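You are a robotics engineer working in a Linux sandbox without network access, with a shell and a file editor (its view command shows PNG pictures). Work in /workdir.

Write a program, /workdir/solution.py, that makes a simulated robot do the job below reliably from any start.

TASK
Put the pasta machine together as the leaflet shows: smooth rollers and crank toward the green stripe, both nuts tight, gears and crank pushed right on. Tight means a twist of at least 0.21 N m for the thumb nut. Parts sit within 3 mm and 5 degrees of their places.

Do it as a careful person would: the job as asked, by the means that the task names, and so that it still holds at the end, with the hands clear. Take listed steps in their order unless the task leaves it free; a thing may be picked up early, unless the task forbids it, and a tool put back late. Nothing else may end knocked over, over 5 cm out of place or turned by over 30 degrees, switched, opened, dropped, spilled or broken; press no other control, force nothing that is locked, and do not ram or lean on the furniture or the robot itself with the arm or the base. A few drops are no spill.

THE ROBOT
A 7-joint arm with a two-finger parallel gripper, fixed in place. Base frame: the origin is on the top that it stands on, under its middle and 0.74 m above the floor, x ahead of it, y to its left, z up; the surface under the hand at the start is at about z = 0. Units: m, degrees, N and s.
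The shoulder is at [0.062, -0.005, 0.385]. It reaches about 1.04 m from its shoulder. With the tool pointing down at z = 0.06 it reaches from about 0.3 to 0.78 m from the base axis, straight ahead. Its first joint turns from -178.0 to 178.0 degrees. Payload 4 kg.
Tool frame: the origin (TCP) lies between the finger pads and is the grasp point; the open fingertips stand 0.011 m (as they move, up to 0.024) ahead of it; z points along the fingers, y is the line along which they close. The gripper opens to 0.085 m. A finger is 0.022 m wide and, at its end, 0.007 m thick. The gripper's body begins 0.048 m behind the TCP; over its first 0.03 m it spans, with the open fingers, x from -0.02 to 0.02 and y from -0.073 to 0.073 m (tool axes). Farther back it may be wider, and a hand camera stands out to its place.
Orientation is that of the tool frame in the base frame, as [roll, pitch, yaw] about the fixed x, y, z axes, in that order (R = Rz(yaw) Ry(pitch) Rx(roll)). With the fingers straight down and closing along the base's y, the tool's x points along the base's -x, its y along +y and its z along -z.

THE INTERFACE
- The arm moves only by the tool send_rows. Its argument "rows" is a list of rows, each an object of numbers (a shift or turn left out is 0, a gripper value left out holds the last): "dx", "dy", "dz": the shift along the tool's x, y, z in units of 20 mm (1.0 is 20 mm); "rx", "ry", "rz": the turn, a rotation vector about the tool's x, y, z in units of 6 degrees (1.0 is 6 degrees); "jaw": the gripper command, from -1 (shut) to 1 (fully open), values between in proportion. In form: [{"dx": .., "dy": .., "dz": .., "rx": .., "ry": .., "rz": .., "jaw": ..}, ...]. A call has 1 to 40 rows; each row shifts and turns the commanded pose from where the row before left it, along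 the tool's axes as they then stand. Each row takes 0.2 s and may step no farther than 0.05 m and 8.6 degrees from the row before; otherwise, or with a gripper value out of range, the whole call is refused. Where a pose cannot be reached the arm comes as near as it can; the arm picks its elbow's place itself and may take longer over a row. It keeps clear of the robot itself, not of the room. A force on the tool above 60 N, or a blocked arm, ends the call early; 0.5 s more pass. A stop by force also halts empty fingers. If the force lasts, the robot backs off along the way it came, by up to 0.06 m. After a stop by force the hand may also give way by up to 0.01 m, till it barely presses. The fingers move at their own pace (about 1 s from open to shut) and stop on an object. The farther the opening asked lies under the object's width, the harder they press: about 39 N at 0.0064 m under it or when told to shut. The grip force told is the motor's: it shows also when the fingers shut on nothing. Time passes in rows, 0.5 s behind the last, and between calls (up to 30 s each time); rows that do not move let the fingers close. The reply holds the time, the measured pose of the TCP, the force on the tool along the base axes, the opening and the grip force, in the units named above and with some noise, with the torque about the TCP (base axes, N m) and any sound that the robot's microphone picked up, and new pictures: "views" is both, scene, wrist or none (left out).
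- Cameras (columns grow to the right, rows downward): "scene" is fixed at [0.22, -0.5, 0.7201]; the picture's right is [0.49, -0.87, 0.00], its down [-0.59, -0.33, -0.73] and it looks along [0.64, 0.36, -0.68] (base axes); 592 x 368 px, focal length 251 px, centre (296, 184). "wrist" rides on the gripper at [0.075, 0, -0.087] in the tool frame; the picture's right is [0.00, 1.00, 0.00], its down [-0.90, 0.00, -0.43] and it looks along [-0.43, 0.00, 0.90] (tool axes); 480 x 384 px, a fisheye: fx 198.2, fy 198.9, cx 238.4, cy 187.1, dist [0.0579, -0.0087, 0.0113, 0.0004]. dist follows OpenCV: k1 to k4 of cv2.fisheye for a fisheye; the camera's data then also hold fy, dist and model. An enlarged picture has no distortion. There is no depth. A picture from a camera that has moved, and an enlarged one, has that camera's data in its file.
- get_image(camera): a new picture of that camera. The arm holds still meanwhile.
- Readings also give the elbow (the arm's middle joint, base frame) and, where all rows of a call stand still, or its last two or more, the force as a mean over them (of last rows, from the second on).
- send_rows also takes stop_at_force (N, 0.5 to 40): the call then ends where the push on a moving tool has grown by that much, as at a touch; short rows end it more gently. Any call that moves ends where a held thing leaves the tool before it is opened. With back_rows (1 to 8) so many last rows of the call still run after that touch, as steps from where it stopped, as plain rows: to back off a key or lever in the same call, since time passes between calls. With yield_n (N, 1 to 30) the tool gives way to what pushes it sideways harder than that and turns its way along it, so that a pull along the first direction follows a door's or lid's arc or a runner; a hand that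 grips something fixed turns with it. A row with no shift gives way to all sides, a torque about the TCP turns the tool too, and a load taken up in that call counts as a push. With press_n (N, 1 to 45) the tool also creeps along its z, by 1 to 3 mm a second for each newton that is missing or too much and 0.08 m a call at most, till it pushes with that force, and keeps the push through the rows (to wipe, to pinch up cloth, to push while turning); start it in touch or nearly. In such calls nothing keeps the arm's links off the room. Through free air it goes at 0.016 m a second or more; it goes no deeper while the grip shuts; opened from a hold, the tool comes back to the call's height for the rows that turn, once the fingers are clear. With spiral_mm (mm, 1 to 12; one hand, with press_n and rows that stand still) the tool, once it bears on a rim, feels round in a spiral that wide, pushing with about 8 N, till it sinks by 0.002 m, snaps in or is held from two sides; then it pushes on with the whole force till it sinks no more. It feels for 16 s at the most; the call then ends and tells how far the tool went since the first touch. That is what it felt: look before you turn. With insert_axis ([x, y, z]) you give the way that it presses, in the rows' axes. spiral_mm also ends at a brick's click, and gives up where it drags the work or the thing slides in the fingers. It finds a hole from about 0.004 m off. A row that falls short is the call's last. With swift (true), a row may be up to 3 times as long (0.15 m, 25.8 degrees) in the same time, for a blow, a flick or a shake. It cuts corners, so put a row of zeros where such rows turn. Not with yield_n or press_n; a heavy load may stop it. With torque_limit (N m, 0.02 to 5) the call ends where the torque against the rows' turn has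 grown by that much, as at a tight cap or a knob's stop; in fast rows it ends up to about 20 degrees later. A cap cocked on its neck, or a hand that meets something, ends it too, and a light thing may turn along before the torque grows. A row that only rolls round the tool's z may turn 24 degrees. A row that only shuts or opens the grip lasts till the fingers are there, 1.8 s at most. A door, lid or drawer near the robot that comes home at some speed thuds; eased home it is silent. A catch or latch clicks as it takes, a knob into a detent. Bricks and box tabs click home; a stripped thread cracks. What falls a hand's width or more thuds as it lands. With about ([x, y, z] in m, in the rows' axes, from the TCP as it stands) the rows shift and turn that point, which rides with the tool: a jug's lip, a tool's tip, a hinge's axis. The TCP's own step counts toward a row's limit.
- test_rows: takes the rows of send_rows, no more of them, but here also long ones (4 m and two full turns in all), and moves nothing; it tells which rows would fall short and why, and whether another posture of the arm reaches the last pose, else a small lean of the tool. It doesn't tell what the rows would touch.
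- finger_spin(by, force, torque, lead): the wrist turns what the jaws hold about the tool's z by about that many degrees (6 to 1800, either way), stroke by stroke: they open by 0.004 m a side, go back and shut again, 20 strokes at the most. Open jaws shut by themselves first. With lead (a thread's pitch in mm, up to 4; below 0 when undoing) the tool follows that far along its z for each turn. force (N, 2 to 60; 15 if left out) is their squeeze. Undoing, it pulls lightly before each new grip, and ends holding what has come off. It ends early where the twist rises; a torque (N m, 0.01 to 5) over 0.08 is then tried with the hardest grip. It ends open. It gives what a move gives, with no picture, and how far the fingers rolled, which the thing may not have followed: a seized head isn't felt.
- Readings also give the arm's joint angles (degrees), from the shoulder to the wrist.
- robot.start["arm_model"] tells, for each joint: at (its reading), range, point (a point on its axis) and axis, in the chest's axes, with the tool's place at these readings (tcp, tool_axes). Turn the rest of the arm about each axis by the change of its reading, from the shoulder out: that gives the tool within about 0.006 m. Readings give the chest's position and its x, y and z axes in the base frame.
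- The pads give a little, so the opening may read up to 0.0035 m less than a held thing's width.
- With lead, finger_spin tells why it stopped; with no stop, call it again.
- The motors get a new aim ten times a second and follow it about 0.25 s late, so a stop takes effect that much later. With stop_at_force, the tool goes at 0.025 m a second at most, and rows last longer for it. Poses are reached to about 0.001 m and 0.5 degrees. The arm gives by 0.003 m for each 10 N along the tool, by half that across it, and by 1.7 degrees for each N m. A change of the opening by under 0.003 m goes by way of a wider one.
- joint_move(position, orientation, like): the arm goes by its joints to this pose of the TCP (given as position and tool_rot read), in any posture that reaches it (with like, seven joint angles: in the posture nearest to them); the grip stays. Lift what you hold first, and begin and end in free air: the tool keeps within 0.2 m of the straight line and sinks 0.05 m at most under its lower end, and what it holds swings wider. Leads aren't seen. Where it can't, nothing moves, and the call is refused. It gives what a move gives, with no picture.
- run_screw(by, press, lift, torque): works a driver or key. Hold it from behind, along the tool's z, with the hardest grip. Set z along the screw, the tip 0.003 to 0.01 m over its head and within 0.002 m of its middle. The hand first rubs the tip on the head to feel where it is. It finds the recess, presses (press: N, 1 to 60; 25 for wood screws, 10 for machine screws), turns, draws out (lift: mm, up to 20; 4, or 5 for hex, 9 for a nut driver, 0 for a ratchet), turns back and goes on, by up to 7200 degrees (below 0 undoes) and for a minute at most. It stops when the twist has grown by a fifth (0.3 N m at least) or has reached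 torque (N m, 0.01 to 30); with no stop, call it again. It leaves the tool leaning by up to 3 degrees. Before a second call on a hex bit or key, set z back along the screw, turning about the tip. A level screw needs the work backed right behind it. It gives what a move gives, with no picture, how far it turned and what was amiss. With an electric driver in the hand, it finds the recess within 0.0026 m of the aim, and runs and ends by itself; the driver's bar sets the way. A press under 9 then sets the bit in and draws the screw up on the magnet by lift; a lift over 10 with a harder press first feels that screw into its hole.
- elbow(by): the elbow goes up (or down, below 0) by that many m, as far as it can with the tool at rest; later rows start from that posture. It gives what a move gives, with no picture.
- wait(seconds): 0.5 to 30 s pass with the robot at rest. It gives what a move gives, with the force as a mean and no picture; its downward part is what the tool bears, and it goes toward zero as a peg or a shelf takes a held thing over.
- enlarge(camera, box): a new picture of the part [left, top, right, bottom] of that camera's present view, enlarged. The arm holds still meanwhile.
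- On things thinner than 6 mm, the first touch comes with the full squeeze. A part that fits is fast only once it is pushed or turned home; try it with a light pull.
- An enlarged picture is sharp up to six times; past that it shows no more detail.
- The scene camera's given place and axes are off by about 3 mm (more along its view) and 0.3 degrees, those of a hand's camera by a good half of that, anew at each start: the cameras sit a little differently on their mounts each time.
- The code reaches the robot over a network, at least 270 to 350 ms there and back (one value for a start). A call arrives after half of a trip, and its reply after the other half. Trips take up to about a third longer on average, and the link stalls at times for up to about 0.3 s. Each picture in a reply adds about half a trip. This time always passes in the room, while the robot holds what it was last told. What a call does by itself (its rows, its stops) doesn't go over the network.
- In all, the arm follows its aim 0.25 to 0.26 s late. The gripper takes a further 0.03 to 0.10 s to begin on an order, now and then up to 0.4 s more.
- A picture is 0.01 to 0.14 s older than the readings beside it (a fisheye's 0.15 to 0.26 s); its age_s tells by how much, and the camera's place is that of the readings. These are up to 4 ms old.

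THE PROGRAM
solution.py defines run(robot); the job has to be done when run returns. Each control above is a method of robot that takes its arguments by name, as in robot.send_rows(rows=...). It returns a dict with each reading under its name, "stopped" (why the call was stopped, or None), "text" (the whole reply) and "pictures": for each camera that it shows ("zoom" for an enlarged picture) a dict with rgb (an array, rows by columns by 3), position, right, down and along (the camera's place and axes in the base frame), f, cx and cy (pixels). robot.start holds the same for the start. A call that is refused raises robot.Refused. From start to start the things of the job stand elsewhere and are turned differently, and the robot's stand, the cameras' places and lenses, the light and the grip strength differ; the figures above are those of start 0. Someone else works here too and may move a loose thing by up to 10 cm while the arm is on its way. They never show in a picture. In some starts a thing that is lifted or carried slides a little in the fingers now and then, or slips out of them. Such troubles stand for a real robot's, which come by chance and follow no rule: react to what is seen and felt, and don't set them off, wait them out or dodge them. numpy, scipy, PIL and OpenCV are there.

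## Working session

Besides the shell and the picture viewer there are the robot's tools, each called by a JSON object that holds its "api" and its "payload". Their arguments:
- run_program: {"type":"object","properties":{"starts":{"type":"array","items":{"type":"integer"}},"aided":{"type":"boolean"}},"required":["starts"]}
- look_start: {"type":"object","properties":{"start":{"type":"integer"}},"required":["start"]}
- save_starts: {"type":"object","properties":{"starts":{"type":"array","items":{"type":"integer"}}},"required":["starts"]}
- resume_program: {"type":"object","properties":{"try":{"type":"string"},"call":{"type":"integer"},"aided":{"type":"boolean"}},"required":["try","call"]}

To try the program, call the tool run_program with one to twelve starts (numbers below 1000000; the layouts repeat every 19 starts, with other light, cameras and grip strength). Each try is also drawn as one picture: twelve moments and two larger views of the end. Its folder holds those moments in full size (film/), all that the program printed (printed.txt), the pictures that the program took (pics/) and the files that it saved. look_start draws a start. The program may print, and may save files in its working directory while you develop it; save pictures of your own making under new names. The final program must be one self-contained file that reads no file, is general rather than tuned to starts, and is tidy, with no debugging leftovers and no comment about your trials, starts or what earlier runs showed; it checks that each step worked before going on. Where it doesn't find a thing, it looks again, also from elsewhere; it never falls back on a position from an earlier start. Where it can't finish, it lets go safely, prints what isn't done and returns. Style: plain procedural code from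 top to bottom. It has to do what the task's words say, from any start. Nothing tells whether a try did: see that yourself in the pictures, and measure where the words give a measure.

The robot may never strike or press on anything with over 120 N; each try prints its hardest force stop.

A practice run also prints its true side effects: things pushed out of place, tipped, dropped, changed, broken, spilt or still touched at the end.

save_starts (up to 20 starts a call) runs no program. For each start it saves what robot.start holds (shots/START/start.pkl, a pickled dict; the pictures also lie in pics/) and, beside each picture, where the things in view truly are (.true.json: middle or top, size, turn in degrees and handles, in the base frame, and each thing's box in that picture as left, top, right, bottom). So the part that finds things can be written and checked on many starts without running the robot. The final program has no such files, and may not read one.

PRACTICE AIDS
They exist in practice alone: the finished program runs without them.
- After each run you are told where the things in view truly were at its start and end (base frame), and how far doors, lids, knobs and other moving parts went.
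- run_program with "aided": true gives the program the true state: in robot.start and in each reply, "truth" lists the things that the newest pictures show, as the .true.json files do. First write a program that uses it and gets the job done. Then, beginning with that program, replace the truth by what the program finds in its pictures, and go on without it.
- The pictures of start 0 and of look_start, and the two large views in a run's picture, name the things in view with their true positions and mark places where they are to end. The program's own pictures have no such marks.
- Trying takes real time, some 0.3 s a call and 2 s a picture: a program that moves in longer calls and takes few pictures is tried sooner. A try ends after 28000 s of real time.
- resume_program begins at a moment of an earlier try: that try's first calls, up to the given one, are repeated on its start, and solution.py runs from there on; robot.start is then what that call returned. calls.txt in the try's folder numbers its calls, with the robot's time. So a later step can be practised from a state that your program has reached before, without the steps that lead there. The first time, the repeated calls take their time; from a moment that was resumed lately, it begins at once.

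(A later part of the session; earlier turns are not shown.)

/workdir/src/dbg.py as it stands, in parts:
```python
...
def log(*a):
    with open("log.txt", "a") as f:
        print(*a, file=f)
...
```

{"api": "run_program", "payload": {"starts": [22,23,24,25,27,28,30,31,34,35,36,37], "aided": true}}

```text
start 22: the program ran to its end; ended at 2795 s after 1061 calls; force stops 0; side effects: none; picture: runs/023_start22/film.png
truly, at the start (base frame, m): side frame middle [0.617, -0.245, 0.062], turned 132.0 degrees; bearing bar middle [0.693, -0.309, 0.011], turned 172.0 degrees; side frame middle [0.398, 0.001, 0.062], turned 152.0 degrees; bearing bar middle [0.412, -0.175, 0.011], turned 28.0 degrees; pasta chute middle [0.631, -0.477, 0.031], turned -17.0 degrees; smooth roller middle [0.884, -0.158, 0.012], turned 42.0 degrees; roller gear middle [0.726, -0.076, 0.007], turned -44.0 degrees; smooth roller middle [0.841, -0.195, 0.012], turned 44.0 degrees; roller gear middle [0.676, 0.028, 0.007], turned 137.0 degrees; grooved roller middle [0.473, 0.27, 0.012], turned 48.0 degrees; roller gear middle [0.718, 0.048, 0.007], turned -22.0 degrees; grooved roller middle [0.452, 0.201, 0.012], turned 44.0 degrees; roller gear middle [0.587, 0.158, 0.007], turned 139.0 degrees; tie bar middle [0.59, 0.009, 0.005], turned 137.0 degrees; roller crank middle [0.272, 0.027, 0.01], turned 132.0 degrees; thumb nut middle [0.707, -0.131, 0.007], turned -48.0 degrees
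truly, at the end (base frame, m): side frame middle [0.597, -0.152, 0.072], turned -45.0 degrees; bearing bar middle [0.597, -0.152, 0.132], turned 135.0 degrees; side frame middle [0.483, -0.039, 0.072], turned 135.0 degrees; bearing bar middle [0.484, -0.039, 0.132], turned -44.0 degrees; pasta chute middle [0.541, -0.097, 0.041], turned -45.0 degrees; smooth roller middle [0.555, -0.08, 0.115], turned 45.0 degrees; smooth roller middle [0.573, -0.062, 0.115], turned -135.0 degrees; grooved roller middle [0.508, -0.13, 0.115], turned -135.0 degrees; grooved roller middle [0.525, -0.112, 0.115], turned 45.0 degrees; tie bar middle [0.541, -0.096, 0.148], turned 135.0 degrees; roller crank middle [0.484, 0.027, 0.078], turned -59.0 degrees; thumb nut middle [0.597, -0.152, 0.16], turned -70.0 degrees; thumb nut middle [0.484, -0.039, 0.16], turned -68.0 degrees
mishap chute T it did not go in chute
mishap chute T it did not go in chute
mishap roller1 D  smooth
mishap gear4 D  wheel
doubt final
mishap final T the hand was stopped on its way: stopped in row 8: the arm w None
mishap final T it could not be taken None
TROUBLE final Trouble('the hand was stopped on its way: stopped in row 7: the arm was blocked (hand on something outside); the commanded pose is now the measured one')

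start 23: the program ran to its end; ended at 1738 s after 623 calls; force stops 0; side effects: none; picture: runs/023_start23/film.png
truly, at the start (base frame, m): side frame middle [0.621, -0.27, 0.062], turned 100.0 degrees; bearing bar middle [0.782, -0.307, 0.011], turned 54.0 degrees; side frame middle [0.375, -0.032, 0.062], turned 133.0 degrees; bearing bar middle [0.404, 0.082, 0.011], turned -143.0 degrees; pasta chute middle [0.746, -0.431, 0.031], turned -20.0 degrees; smooth roller middle [0.843, -0.146, 0.012], turned 48.0 degrees; roller gear middle [0.726, -0.016, 0.007], turned 128.0 degrees; smooth roller middle [0.838, -0.249, 0.012], turned 46.0 degrees; roller gear middle [0.712, -0.111, 0.007], turned 58.0 degrees; grooved roller middle [0.512, 0.224, 0.012], turned 44.0 degrees; roller gear middle [0.685, 0.061, 0.007], turned -64.0 degrees; grooved roller middle [0.477, 0.175, 0.012], turned 42.0 degrees; roller gear middle [0.603, 0.072, 0.007], turned 142.0 degrees; tie bar middle [0.902, -0.126, 0.005], turned 131.0 degrees; roller crank middle [0.289, 0.146, 0.01], turned 132.0 degrees; thumb nut middle [0.677, -0.061, 0.007], turned 126.0 degrees
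truly, at the end (base frame, m): side frame middle [0.598, -0.152, 0.072], turned -45.0 degrees; bearing bar middle [0.598, -0.152, 0.132], turned 135.0 degrees; side frame middle [0.485, -0.038, 0.072], turned 135.0 degrees; bearing bar middle [0.485, -0.039, 0.132], turned 135.0 degrees; pasta chute middle [0.541, -0.096, 0.041], turned -45.0 degrees; smooth roller middle [0.575, -0.062, 0.115], turned 45.0 degrees; roller gear middle [0.624, -0.148, 0.114], turned 43.0 degrees; smooth roller middle [0.557, -0.081, 0.115], turned 45.0 degrees; roller gear middle [0.642, -0.13, 0.114], turned -135.0 degrees; grooved roller middle [0.508, -0.128, 0.115], turned 45.0 degrees; roller gear middle [0.576, -0.196, 0.114], turned -135.0 degrees; grooved roller middle [0.525, -0.11, 0.115], turned -135.0 degrees; roller gear middle [0.594, -0.178, 0.114], turned 45.0 degrees; tie bar middle [0.541, -0.094, 0.148], turned -45.0 degrees; roller crank middle [0.487, 0.028, 0.078], turned -30.0 degrees; thumb nut middle [0.597, -0.152, 0.16], turned 105.0 degrees
doubt final
mishap final T the hand was stopped on its way: stopped in row 9: the arm w None
mishap final T the hand was stopped on its way: stopped in row 8: the arm w None
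TROUBLE final Trouble('the hand was stopped on its way: stopped in row 8: the arm was blocked (hand on something outside); the commanded pose is now the measured one')

start 24: the program ran to its end; ended at 1939 s after 625 calls; force stops 0; side effects: hand press leaflet was pushed out of place; picture: runs/023_start24/film.png
truly, at the start (base frame, m): side frame middle [0.376, 0.028, 0.062], turned 45.0 degrees; bearing bar middle [0.408, 0.161, 0.011], turned 159.0 degrees; side frame middle [0.595, 0.251, 0.062], turned 47.0 degrees; bearing bar middle [0.598, 0.334, 0.011], turned 45.0 degrees; pasta chute middle [0.233, -0.143, 0.031], turned 147.0 degrees; smooth roller middle [0.462, -0.264, 0.012], turned -43.0 degrees; roller gear middle [0.563, -0.074, 0.007], turned 26.0 degrees; smooth roller middle [0.461, -0.173, 0.012], turned -40.0 degrees; roller gear middle [0.605, -0.122, 0.007], turned -34.0 degrees; grooved roller middle [0.904, 0.157, 0.012], turned -47.0 degrees; roller gear middle [0.714, -0.007, 0.007], turned -55.0 degrees; grooved roller middle [0.863, 0.207, 0.012], turned -53.0 degrees; roller gear middle [0.784, 0.022, 0.007], turned 71.0 degrees; tie bar middle [0.658, 0.029, 0.005], turned 36.0 degrees; roller crank middle [0.697, 0.382, 0.01], turned 66.0 degrees; thumb nut middle [0.417, -0.066, 0.007], turned 50.0 degrees
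truly, at the end (base frame, m): side frame middle [0.484, 0.038, 0.072], turned 45.0 degrees; bearing bar middle [0.484, 0.038, 0.132], turned 45.0 degrees; side frame middle [0.598, 0.152, 0.072], turned 45.0 degrees; bearing bar middle [0.598, 0.152, 0.132], turned 45.0 degrees; pasta chute middle [0.541, 0.095, 0.041], turned 45.0 degrees; smooth roller middle [0.558, 0.081, 0.115], turned -45.0 degrees; roller gear middle [0.505, -0.006, 0.114], turned -45.0 degrees; smooth roller middle [0.575, 0.063, 0.115], turned -45.0 degrees; roller gear middle [0.488, 0.012, 0.114], turned 135.0 degrees; grooved roller middle [0.509, 0.129, 0.115], turned 135.0 degrees; roller gear middle [0.458, 0.043, 0.114], turned -45.0 degrees; grooved roller middle [0.525, 0.111, 0.115], turned 135.0 degrees; roller gear middle [0.44, 0.061, 0.114], turned -45.0 degrees; tie bar middle [0.541, 0.096, 0.148], turned 45.0 degrees; roller crank middle [0.664, 0.151, 0.078], turned -130.0 degrees; thumb nut middle [0.484, 0.039, 0.16], turned 51.0 degrees
doubt final
TROUBLE final Trouble('a gear was not found')

start 25: the program ran to its end; ended at 2060 s after 726 calls; force stops 2, the hardest at 69 N; side effects: none; picture: runs/023_start25/film.png
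truly, at the start (base frame, m): side frame middle [0.665, -0.274, 0.062], turned 125.0 degrees; bearing bar middle [0.791, -0.298, 0.011], turned 51.0 degrees; side frame middle [0.342, -0.056, 0.062], turned 155.0 degrees; bearing bar middle [0.353, 0.083, 0.011], turned 111.0 degrees; pasta chute middle [0.72, -0.451, 0.031], turned -44.0 degrees; smooth roller middle [0.884, -0.186, 0.012], turned 47.0 degrees; roller gear middle [0.725, -0.006, 0.007], turned 86.0 degrees; smooth roller middle [0.847, -0.241, 0.012], turned 49.0 degrees; roller gear middle [0.697, 0.048, 0.007], turned 25.0 degrees; grooved roller middle [0.488, 0.265, 0.012], turned 39.0 degrees; roller gear middle [0.651, 0.091, 0.007], turned 64.0 degrees; grooved roller middle [0.43, 0.194, 0.012], turned 40.0 degrees; roller gear middle [0.583, 0.127, 0.007], turned 36.0 degrees; tie bar middle [0.608, -0.005, 0.005], turned 130.0 degrees; roller crank middle [0.206, 0.039, 0.01], turned 102.0 degrees; thumb nut middle [0.665, -0.191, 0.007], turned -157.0 degrees
truly, at the end (base frame, m): side frame middle [0.598, -0.153, 0.072], turned -45.0 degrees; bearing bar middle [0.598, -0.153, 0.132], turned 135.0 degrees; side frame middle [0.484, -0.039, 0.072], turned 135.0 degrees; bearing bar middle [0.483, -0.039, 0.132], turned -46.0 degrees; pasta chute middle [0.543, -0.096, 0.041], turned -45.0 degrees; smooth roller middle [0.557, -0.081, 0.115], turned -135.0 degrees; roller gear middle [0.641, -0.131, 0.114], turned -135.0 degrees; smooth roller middle [0.573, -0.062, 0.115], turned 45.0 degrees; roller gear middle [0.623, -0.148, 0.114], turned -135.0 degrees; grooved roller middle [0.507, -0.128, 0.115], turned 45.0 degrees; roller gear middle [0.593, -0.179, 0.114], turned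 -135.0 degrees; grooved roller middle [0.524, -0.111, 0.115], turned -135.0 degrees; roller gear middle [0.575, -0.197, 0.114], turned -135.0 degrees; tie bar middle [0.542, -0.096, 0.148], turned 135.0 degrees; roller crank middle [0.486, 0.027, 0.078], turned -26.0 degrees; thumb nut middle [0.598, -0.152, 0.16], turned -178.0 degrees
doubt nut1
doubt final
mishap final T it could not be taken None
mishap final T the hand was stopped on its way: stopped in row 4: the force None
TROUBLE final Trouble('the hand was stopped on its way: stopped in row 3: the force on the tool passed its limit at 69 N (the readings are from after the stop); the commanded pose is now the measured one')

start 27: the program ran to its end; ended at 2199 s after 790 calls; force stops 0; side effects: none; picture: runs/023_start27/film.png
truly, at the start (base frame, m): side frame middle [0.595, -0.283, 0.062], turned 131.0 degrees; bearing bar middle [0.78, -0.308, 0.011], turned -104.0 degrees; side frame middle [0.387, -0.003, 0.062], turned 149.0 degrees; bearing bar middle [0.311, -0.06, 0.011], turned -137.0 degrees; pasta chute middle [0.672, -0.407, 0.031], turned -31.0 degrees; smooth roller middle [0.883, -0.123, 0.012], turned 42.0 degrees; roller gear middle [0.744, -0.051, 0.007], turned 158.0 degrees; smooth roller middle [0.832, -0.246, 0.012], turned 50.0 degrees; roller gear middle [0.716, 0.022, 0.007], turned 164.0 degrees; grooved roller middle [0.463, 0.275, 0.012], turned 34.0 degrees; roller gear middle [0.665, 0.066, 0.007], turned -145.0 degrees; grooved roller middle [0.373, 0.197, 0.012], turned 56.0 degrees; roller gear middle [0.562, 0.182, 0.007], turned -135.0 degrees; tie bar middle [0.568, 0.063, 0.005], turned 125.0 degrees; roller crank middle [0.246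, 0.119, 0.01], turned 145.0 degrees; thumb nut middle [0.666, -0.182, 0.007], turned 7.0 degrees
truly, at the end (base frame, m): side frame middle [0.597, -0.153, 0.072], turned -45.0 degrees; bearing bar middle [0.598, -0.152, 0.132], turned 135.0 degrees; side frame middle [0.485, -0.039, 0.072], turned 135.0 degrees; bearing bar middle [0.485, -0.039, 0.132], turned 135.0 degrees; pasta chute middle [0.541, -0.096, 0.041], turned -45.0 degrees; smooth roller middle [0.574, -0.063, 0.115], turned 45.0 degrees; smooth roller middle [0.556, -0.08, 0.115], turned 45.0 degrees; grooved roller middle [0.507, -0.128, 0.115], turned 44.0 degrees; grooved roller middle [0.525, -0.111, 0.115], turned -135.0 degrees; tie bar middle [0.542, -0.096, 0.148], turned -45.0 degrees; roller crank middle [0.486, 0.026, 0.078], turned -32.0 degrees; thumb nut middle [0.484, -0.039, 0.16], turned -13.0 degrees; thumb nut middle [0.597, -0.152, 0.16], turned 43.0 degrees
doubt final
mishap final T the hand was stopped on its way: stopped in row 10: the arm  None
mishap final T the hand was stopped on its way: stopped in row 8: the arm w None
TROUBLE final Trouble('the hand was stopped on its way: stopped in row 10: the arm was blocked (hand on something outside); the commanded pose is now the measured one')

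start 28: the program ran to its end; ended at 1904 s after 542 calls; force stops 0; side effects: none; picture: runs/023_start28/film.png
truly, at the start (base frame, m): side frame middle [0.61, 0.213, 0.062], turned -161.0 degrees; bearing bar middle [0.726, 0.305, 0.011], turned 165.0 degrees; side frame middle [0.295, 0.205, 0.062], turned -165.0 degrees; bearing bar middle [0.19, 0.287, 0.011], turned 180.0 degrees; pasta chute middle [0.817, 0.122, 0.031], turned -8.0 degrees; smooth roller middle [0.709, 0.521, 0.012], turned 89.0 degrees; roller gear middle [0.563, 0.482, 0.007], turned 96.0 degrees; smooth roller middle [0.752, 0.442, 0.012], turned 95.0 degrees; roller gear middle [0.405, 0.501, 0.007], turned 107.0 degrees; grooved roller middle [0.202, 0.501, 0.012], turned 92.0 degrees; roller gear middle [0.49, 0.509, 0.007], turned 78.0 degrees; grooved roller middle [0.159, 0.439, 0.012], turned 89.0 degrees; roller gear middle [0.354, 0.519, 0.007], turned -162.0 degrees; tie bar middle [0.486, 0.428, 0.005], turned 178.0 degrees; roller crank middle [0.111, 0.288, 0.01], turned 165.0 degrees; thumb nut middle [0.616, 0.336, 0.007], turned 172.0 degrees
truly, at the end (base frame, m): side frame middle [0.53, 0.313, 0.072], turned 180.0 degrees; bearing bar middle [0.53, 0.313, 0.132], turned -1.0 degrees; side frame middle [0.37, 0.315, 0.072], turned 180.0 degrees; bearing bar middle [0.37, 0.316, 0.132], turned 179.0 degrees; pasta chute middle [0.451, 0.314, 0.041], turned -1.0 degrees; smooth roller middle [0.449, 0.361, 0.115], turned 89.0 degrees; roller gear middle [0.545, 0.36, 0.114], turned -91.0 degrees; smooth roller middle [0.449, 0.336, 0.115], turned 90.0 degrees; grooved roller middle [0.449, 0.292, 0.115], turned 90.0 degrees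; roller gear middle [0.545, 0.335, 0.114], turned -90.0 degrees; grooved roller middle [0.449, 0.267, 0.115], turned 90.0 degrees; tie bar middle [0.451, 0.314, 0.148], turned 180.0 degrees; roller crank middle [0.111, 0.288, 0.01], turned 165.0 degrees; thumb nut middle [0.37, 0.315, 0.16], turned 150.0 degrees; thumb nut middle [0.53, 0.314, 0.16], turned 63.0 degrees
doubt gear4
mishap gear4 T it could not be taken None
TROUBLE gear4 Trouble('it could not be taken')

start 30: the program ran to its end; ended at 1562 s after 414 calls; force stops 0; side effects: none; picture: runs/023_start30/film.png
truly, at the start (base frame, m): side frame middle [0.408, -0.075, 0.062], turned 46.0 degrees; bearing bar middle [0.388, 0.139, 0.011], turned -2.0 degrees; side frame middle [0.668, 0.203, 0.062], turned 48.0 degrees; bearing bar middle [0.696, 0.313, 0.011], turned -133.0 degrees; pasta chute middle [0.241, -0.088, 0.031], turned 61.0 degrees; smooth roller middle [0.496, -0.234, 0.012], turned -54.0 degrees; roller gear middle [0.618, -0.113, 0.007], turned -79.0 degrees; smooth roller middle [0.436, -0.199, 0.012], turned -44.0 degrees; roller gear middle [0.544, -0.086, 0.007], turned 7.0 degrees; grooved roller middle [0.875, 0.162, 0.012], turned -55.0 degrees; roller gear middle [0.763, 0.076, 0.007], turned 35.0 degrees; grooved roller middle [0.822, 0.196, 0.012], turned -45.0 degrees; roller gear middle [0.691, -0.038, 0.007], turned 13.0 degrees; tie bar middle [0.641, 0.014, 0.005], turned 38.0 degrees; roller crank middle [0.737, 0.392, 0.01], turned 16.0 degrees; thumb nut middle [0.459, -0.039, 0.007], turned 50.0 degrees
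truly, at the end (base frame, m): side frame middle [0.484, 0.038, 0.072], turned 45.0 degrees; bearing bar middle [0.484, 0.038, 0.132], turned -135.0 degrees; side frame middle [0.598, 0.152, 0.072], turned 45.0 degrees; bearing bar middle [0.598, 0.152, 0.132], turned -135.0 degrees; pasta chute middle [0.542, 0.095, 0.041], turned 45.0 degrees; smooth roller middle [0.555, 0.079, 0.115], turned -45.0 degrees; roller gear middle [0.618, -0.113, 0.007], turned -79.0 degrees; smooth roller middle [0.575, 0.062, 0.115], turned 135.0 degrees; roller gear middle [0.544, -0.086, 0.007], turned 7.0 degrees; grooved roller middle [0.509, 0.129, 0.115], turned 135.0 degrees; roller gear middle [0.763, 0.076, 0.007], turned 35.0 degrees; grooved roller middle [0.526, 0.111, 0.115], turned -45.0 degrees; roller gear middle [0.691, -0.038, 0.007], turned 13.0 degrees; tie bar middle [0.541, 0.094, 0.148], turned 45.0 degrees; roller crank middle [0.737, 0.392, 0.01], turned 16.0 degrees; thumb nut middle [0.484, 0.039, 0.16], turned -45.0 degrees
doubt chute
mishap nut1 D  nut
mishap nut1 D  nut
doubt nut2
mishap nut2 T no clear way for the hand None
TROUBLE nut2 Trouble('no clear way for the hand')

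start 31: the program ran to its end; ended at 574 s after 281 calls; force stops 0; side effects: none; picture: runs/023_start31/film.png
truly, at the start (base frame, m): side frame middle [0.41, 0.009, 0.062], turned 58.0 degrees; bearing bar middle [0.344, -0.001, 0.011], turned 46.0 degrees; side frame middle [0.579, 0.295, 0.062], turned 44.0 degrees; bearing bar middle [0.646, 0.304, 0.011], turned 52.0 degrees; pasta chute middle [0.233, -0.056, 0.031], turned -27.0 degrees; smooth roller middle [0.464, -0.274, 0.012], turned -47.0 degrees; roller gear middle [0.597, -0.136, 0.007], turned 41.0 degrees; smooth roller middle [0.389, -0.2, 0.012], turned -35.0 degrees; roller gear middle [0.645, -0.077, 0.007], turned 155.0 degrees; grooved roller middle [0.848, 0.133, 0.012], turned -43.0 degrees; roller gear middle [0.656, -0.016, 0.007], turned 99.0 degrees; grooved roller middle [0.837, 0.203, 0.012], turned -40.0 degrees; roller gear middle [0.748, -0.032, 0.007], turned 91.0 degrees; tie bar middle [0.625, 0.033, 0.005], turned 46.0 degrees; roller crank middle [0.678, 0.416, 0.01], turned 62.0 degrees; thumb nut middle [0.539, -0.109, 0.007], turned 20.0 degrees
truly, at the end (base frame, m): side frame middle [0.485, 0.038, 0.072], turned 45.0 degrees; bearing bar middle [0.344, -0.001, 0.011], turned 46.0 degrees; side frame middle [0.598, 0.151, 0.072], turned 45.0 degrees; bearing bar middle [0.646, 0.304, 0.011], turned 52.0 degrees; pasta chute middle [0.542, 0.095, 0.041], turned -135.0 degrees; smooth roller middle [0.557, 0.08, 0.115], turned -45.0 degrees; roller gear middle [0.597, -0.136, 0.007], turned 41.0 degrees; smooth roller middle [0.575, 0.061, 0.115], turned 135.0 degrees; roller gear middle [0.645, -0.077, 0.007], turned 155.0 degrees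; grooved roller middle [0.508, 0.128, 0.115], turned -45.0 degrees; roller gear middle [0.656, -0.016, 0.007], turned 99.0 degrees; grooved roller middle [0.526, 0.11, 0.115], turned -45.0 degrees; roller gear middle [0.748, -0.032, 0.007], turned 91.0 degrees; tie bar middle [0.472, 0.224, 0.005], turned 45.0 degrees; roller crank middle [0.678, 0.416, 0.01], turned 62.0 degrees; thumb nut middle [0.539, -0.109, 0.007], turned 20.0 degrees
mishap bar1 T the hand did not get there None
mishap bar1 T the hand did not get there None
TROUBLE bar1 Trouble('the hand did not get there')

start 34: the program ran to its end; ended at 1563 s after 528 calls; force stops 0; side effects: none; picture: runs/023_start34/film.png
truly, at the start (base frame, m): side frame middle [0.615, -0.222, 0.062], turned 135.0 degrees; bearing bar middle [0.605, -0.358, 0.011], turned -130.0 degrees; side frame middle [0.338, -0.003, 0.062], turned 135.0 degrees; bearing bar middle [0.208, 0.178, 0.011], turned 3.0 degrees; pasta chute middle [0.776, -0.389, 0.031], turned 140.0 degrees; smooth roller middle [0.846, -0.15, 0.012], turned 46.0 degrees; roller gear middle [0.719, 0.023, 0.007], turned 84.0 degrees; smooth roller middle [0.787, -0.173, 0.012], turned 44.0 degrees; roller gear middle [0.529, 0.129, 0.007], turned 52.0 degrees; grooved roller middle [0.431, 0.278, 0.012], turned 51.0 degrees; roller gear middle [0.648, 0.054, 0.007], turned 121.0 degrees; grooved roller middle [0.405, 0.221, 0.012], turned 45.0 degrees; roller gear middle [0.569, 0.102, 0.007], turned -13.0 degrees; tie bar middle [0.639, -0.007, 0.005], turned 141.0 degrees; roller crank middle [0.284, 0.072, 0.01], turned 106.0 degrees; thumb nut middle [0.678, -0.149, 0.007], turned 159.0 degrees
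truly, at the end (base frame, m): side frame middle [0.563, -0.117, 0.072], turned 135.0 degrees; bearing bar middle [0.562, -0.116, 0.132], turned 134.0 degrees; side frame middle [0.449, -0.003, 0.072], turned 135.0 degrees; bearing bar middle [0.449, -0.003, 0.132], turned -45.0 degrees; pasta chute middle [0.506, -0.06, 0.041], turned 135.0 degrees; smooth roller middle [0.521, -0.043, 0.115], turned 45.0 degrees; smooth roller middle [0.538, -0.026, 0.115], turned 44.0 degrees; grooved roller middle [0.472, -0.093, 0.115], turned 45.0 degrees; grooved roller middle [0.489, -0.074, 0.115], turned 45.0 degrees; tie bar middle [0.506, -0.06, 0.148], turned 135.0 degrees; roller crank middle [0.45, 0.063, 0.078], turned -45.0 degrees; thumb nut middle [0.562, -0.116, 0.16], turned 137.0 degrees; thumb nut middle [0.45, -0.003, 0.16], turned 92.0 degrees
doubt final
TROUBLE final Trouble('the hand was stopped on its way: stopped in row 8: the arm was blocked (hand on something outside); the commanded pose is now the measured one')

start 35: the program ran to its end; ended at 714 s after 337 calls; force stops 0; side effects: none; picture: runs/023_start35/film.png
truly, at the start (base frame, m): side frame middle [0.617, -0.278, 0.062], turned 135.0 degrees; bearing bar middle [0.759, -0.298, 0.011], turned 31.0 degrees; side frame middle [0.396, -0.007, 0.062], turned 135.0 degrees; bearing bar middle [0.377, 0.048, 0.011], turned 147.0 degrees; pasta chute middle [0.717, -0.417, 0.031], turned 157.0 degrees; smooth roller middle [0.892, -0.166, 0.012], turned 53.0 degrees; roller gear middle [0.789, -0.041, 0.007], turned 76.0 degrees; smooth roller middle [0.849, -0.224, 0.012], turned 51.0 degrees; roller gear middle [0.632, -0.001, 0.007], turned 57.0 degrees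; grooved roller middle [0.46, 0.265, 0.012], turned 47.0 degrees; roller gear middle [0.706, 0.02, 0.007], turned -73.0 degrees; grooved roller middle [0.44, 0.186, 0.012], turned 45.0 degrees; roller gear middle [0.636, 0.086, 0.007], turned -116.0 degrees; tie bar middle [0.459, -0.205, 0.005], turned 134.0 degrees; roller crank middle [0.302, 0.16, 0.01], turned 125.0 degrees; thumb nut middle [0.669, -0.191, 0.007], turned 160.0 degrees
truly, at the end (base frame, m): side frame middle [0.597, -0.152, 0.072], turned 135.0 degrees; bearing bar middle [0.596, -0.152, 0.132], turned -44.0 degrees; side frame middle [0.484, -0.038, 0.072], turned 135.0 degrees; bearing bar middle [0.484, -0.038, 0.132], turned 135.0 degrees; pasta chute middle [0.542, -0.097, 0.041], turned 135.0 degrees; smooth roller middle [0.557, -0.079, 0.115], turned -135.0 degrees; roller gear middle [0.789, -0.041, 0.007], turned 76.0 degrees; smooth roller middle [0.573, -0.062, 0.115], turned 45.0 degrees; roller gear middle [0.632, -0.001, 0.007], turned 57.0 degrees; grooved roller middle [0.507, -0.128, 0.115], turned 45.0 degrees; roller gear middle [0.706, 0.02, 0.007], turned -73.0 degrees; grooved roller middle [0.526, -0.111, 0.115], turned -135.0 degrees; roller gear middle [0.636, 0.086, 0.007], turned -116.0 degrees; tie bar middle [0.459, -0.205, 0.005], turned 134.0 degrees; roller crank middle [0.302, 0.16, 0.01], turned 125.0 degrees; thumb nut middle [0.484, 0.159, 0.007], turned 161.0 degrees
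mishap tie T it could not be taken None
mishap tie T it could not be taken None
TROUBLE tie Trouble('it could not be taken')

start 36: the program ran to its end; ended at 3050 s after 1102 calls; force stops 0; side effects: none; picture: runs/023_start36/film.png
truly, at the start (base frame, m): side frame middle [0.36, 0.05, 0.062], turned 41.0 degrees; bearing bar middle [0.359, -0.129, 0.011], turned 138.0 degrees; side frame middle [0.59, 0.262, 0.062], turned 44.0 degrees; bearing bar middle [0.711, 0.309, 0.011], turned 38.0 degrees; pasta chute middle [0.267, -0.039, 0.031], turned 92.0 degrees; smooth roller middle [0.488, -0.247, 0.012], turned -50.0 degrees; roller gear middle [0.602, -0.098, 0.007], turned -108.0 degrees; smooth roller middle [0.389, -0.168, 0.012], turned -44.0 degrees; roller gear middle [0.683, -0.077, 0.007], turned 31.0 degrees; grooved roller middle [0.899, 0.196, 0.012], turned -44.0 degrees; roller gear middle [0.714, -0.007, 0.007], turned 46.0 degrees; grooved roller middle [0.825, 0.232, 0.012], turned -28.0 degrees; roller gear middle [0.781, 0.025, 0.007], turned 30.0 degrees; tie bar middle [0.619, 0.018, 0.005], turned 43.0 degrees; roller crank middle [0.802, 0.358, 0.01], turned 40.0 degrees; thumb nut middle [0.496, -0.062, 0.007], turned 71.0 degrees
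truly, at the end (base frame, m): side frame middle [0.484, 0.038, 0.072], turned -135.0 degrees; bearing bar middle [0.484, 0.039, 0.132], turned -135.0 degrees; side frame middle [0.598, 0.152, 0.072], turned 45.0 degrees; bearing bar middle [0.598, 0.152, 0.132], turned -135.0 degrees; pasta chute middle [0.54, 0.094, 0.041], turned 45.0 degrees; smooth roller middle [0.557, 0.08, 0.115], turned -45.0 degrees; roller gear middle [0.505, -0.007, 0.114], turned 135.0 degrees; smooth roller middle [0.574, 0.061, 0.115], turned -45.0 degrees; roller gear middle [0.489, 0.012, 0.114], turned 135.0 degrees; grooved roller middle [0.509, 0.129, 0.115], turned 135.0 degrees; roller gear middle [0.458, 0.043, 0.114], turned 135.0 degrees; grooved roller middle [0.526, 0.112, 0.115], turned -45.0 degrees; roller gear middle [0.44, 0.061, 0.114], turned 135.0 degrees; tie bar middle [0.541, 0.096, 0.148], turned 45.0 degrees; roller crank middle [0.664, 0.15, 0.078], turned -132.0 degrees; thumb nut middle [0.484, 0.039, 0.16], turned 53.0 degrees
doubt chute
doubt roller1
mishap bar1 D  bar
doubt tie
doubt crank
mishap crank T a crank was not found None
TROUBLE crank Trouble('a crank was not found')

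start 37: the program ran to its end; ended at 1584 s after 528 calls; force stops 0; side effects: none; picture: runs/023_start37/film.png
truly, at the start (base frame, m): side frame middle [0.37, 0.057, 0.062], turned 46.0 degrees; bearing bar middle [0.346, -0.031, 0.011], turned 65.0 degrees; side frame middle [0.652, 0.24, 0.062], turned 48.0 degrees; bearing bar middle [0.662, 0.291, 0.011], turned 43.0 degrees; pasta chute middle [0.191, -0.095, 0.031], turned 89.0 degrees; smooth roller middle [0.464, -0.225, 0.012], turned -45.0 degrees; roller gear middle [0.565, -0.128, 0.007], turned 32.0 degrees; smooth roller middle [0.427, -0.19, 0.012], turned -44.0 degrees; roller gear middle [0.481, -0.05, 0.007], turned 17.0 degrees; grooved roller middle [0.907, 0.178, 0.012], turned -40.0 degrees; roller gear middle [0.706, -0.048, 0.007], turned 47.0 degrees; grooved roller middle [0.834, 0.244, 0.012], turned -32.0 degrees; roller gear middle [0.725, 0.038, 0.007], turned 134.0 degrees; tie bar middle [0.606, -0.008, 0.005], turned 54.0 degrees; roller crank middle [0.745, 0.336, 0.01], turned 14.0 degrees; thumb nut middle [0.441, -0.104, 0.007], turned 54.0 degrees
truly, at the end (base frame, m): side frame middle [0.484, 0.038, 0.072], turned 45.0 degrees; bearing bar middle [0.485, 0.039, 0.132], turned 45.0 degrees; side frame middle [0.598, 0.152, 0.072], turned 45.0 degrees; bearing bar middle [0.597, 0.152, 0.132], turned 45.0 degrees; pasta chute middle [0.54, 0.095, 0.041], turned 45.0 degrees; smooth roller middle [0.556, 0.08, 0.115], turned -45.0 degrees; roller gear middle [0.506, -0.006, 0.114], turned 135.0 degrees; smooth roller middle [0.574, 0.062, 0.115], turned 135.0 degrees; roller gear middle [0.489, 0.012, 0.114], turned 135.0 degrees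; grooved roller middle [0.508, 0.128, 0.115], turned 135.0 degrees; roller gear middle [0.458, 0.043, 0.114], turned 135.0 degrees; grooved roller middle [0.526, 0.111, 0.115], turned -45.0 degrees; roller gear middle [0.44, 0.061, 0.114], turned -45.0 degrees; tie bar middle [0.541, 0.095, 0.148], turned -135.0 degrees; roller crank middle [0.664, 0.15, 0.078], turned -134.0 degrees; thumb nut middle [0.484, 0.039, 0.16], turned 50.0 degrees
mishap gear1 D  gear
done
```

```bash
cd /workdir; cat > ck.py <<'E'
import sys,glob,re,collections,numpy as np
D=collections.defaultdict(list)
for run in sorted(glob.glob('runs/%s*'%sys.argv[1])):
    step=None
    for l in open(run+'/log.txt'):
        if l.startswith('== MARK'): step=l.split()[2]
        m=re.match(r'  check (\S+) \((.*?) \|(.*?)\) (\S+) machine \((.*?) \|.*\) (\S+)',l)
        if m:
            d=np.linalg.norm([float(x) for x in m[2].split()]); e=np.linalg.norm([float(x) for x in m[5].split()])
            D[re.sub(r'\d','',step)].append((float(m[4]),d,float(m[6]),e,run[-2:]+step[-1]))
for k,v in D.items():
    a=np.array([x[:4] for x in v]); print(k,len(v),'share',np.percentile(a[:,0],[0,10,50]).round(2),'off',np.percentile(a[:,1],[50,90,100]).round(1),'whole',np.percentile(a[:,2],[0,50]).round(2),'moff',np.percentile(a[:,3],[50,100]).round(1),[(x[4],x[0],round(x[1],1)) for x in v if x[0]<0.5 or x[1]>2.8 or x[3]>2.8][:14])
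E
python3 ck.py 023 | sed 's/np.float64//g'; grep -h "MARK end\|MARK final" runs/023*/log.txt | tr '\n' ';'
```

```text
frame 24 share [0.65 0.75 0.84] off [1.  1.4 2.8] whole [0.67 0.82] moff [0.5 1.1] []
chute 12 share [0.66 0.79 0.85] off [1.5 7.9 9.5] whole [0.64 0.78] moff [0.5 1.6] [('30e', 0.79, (8.6)), ('36e', 0.66, (9.5))]
roller 48 share [0.49 0.64 0.82] off [1.4 2.2 2.4] whole [0.55 0.76] moff [0.6 1.8] [('361', 0.49, (1.4))]
bar 22 share [0.64 0.71 0.86] off [1.1 1.8 2. ] whole [0.48 0.72] moff [0.6 1.2] []
tie 10 share [0.79 0.82 0.94] off [1.1 1.9 3.2] whole [0.52 0.66] moff [0.6 1.7] [('36e', 0.9, (3.2))]
nut 18 share [0.73 0.77 0.87] off [0.9 1.5 2.3] whole [0.46 0.69] moff [0.5 1. ] []
gear 36 share [0.54 0.66 0.8 ] off [1.3 2.5 3.2] whole [0.43 0.63] moff [1.  2.5] [('284', 0.76, (3.2))]
crank 8 share [0.48 0.52 0.6 ] off [1.8 3.1 3.7] whole [0.54 0.66] moff [1.1 2.4] [('25k', 0.48, (2.8)), ('36k', 0.56, (3.7))]
final 28 share [0.69 0.75 0.84] off [2.6 4.2 5.9] whole [0.54 0.68] moff [0.9 1.3] [('22l', 0.89, (4.2)), ('23l', 0.92, (3.6)), ('23l', 0.82, (3.0)), ('24l', 0.88, (4.1)), ('25l', 0.73, (3.6)), ('25l', 0.69, (3.3)), ('25l', 0.74, (4.2)), ('25l', 0.75, (3.4)), ('27l', 0.76, (4.2)), ('27l', 0.79, (4.1)), ('27l', 0.85, (4.2)), ('34l', 0.91, (5.9))]
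== MARK final call 857 real 2910;== MARK final call 438 real 2026;== MARK final call 465 real 2083;== MARK final call 548 real 2424;== MARK final call 506 real 2201;== MARK final call 462 real 2069;== MARK final call 522 real 2066;== MARK end call 528 real 2083;
```

```bash
cd /workdir && wc -l src/*.py && ls runs | tail -20
```

```text
    88 src/a_geo.py
   232 src/b_shapes.py
    85 src/c_arm.py
   144 src/d_travel.py
    55 src/dbg.py
   223 src/e_see.py
   162 src/f_machine.py
   275 src/g_survey.py
   277 src/g_zstray.py
   291 src/h_plan.py
   221 src/i_hand.py
   295 src/j_steps.py
    29 src/k_main.py
  2377 total
019_start20
019_start21
019_start26
019_start29
019_start33
020_start33
021_start20
022_start33
023_start22
023_start23
023_start24
023_start25
023_start27
023_start28
023_start30
023_start31
023_start34
023_start35
023_start36
023_start37
```

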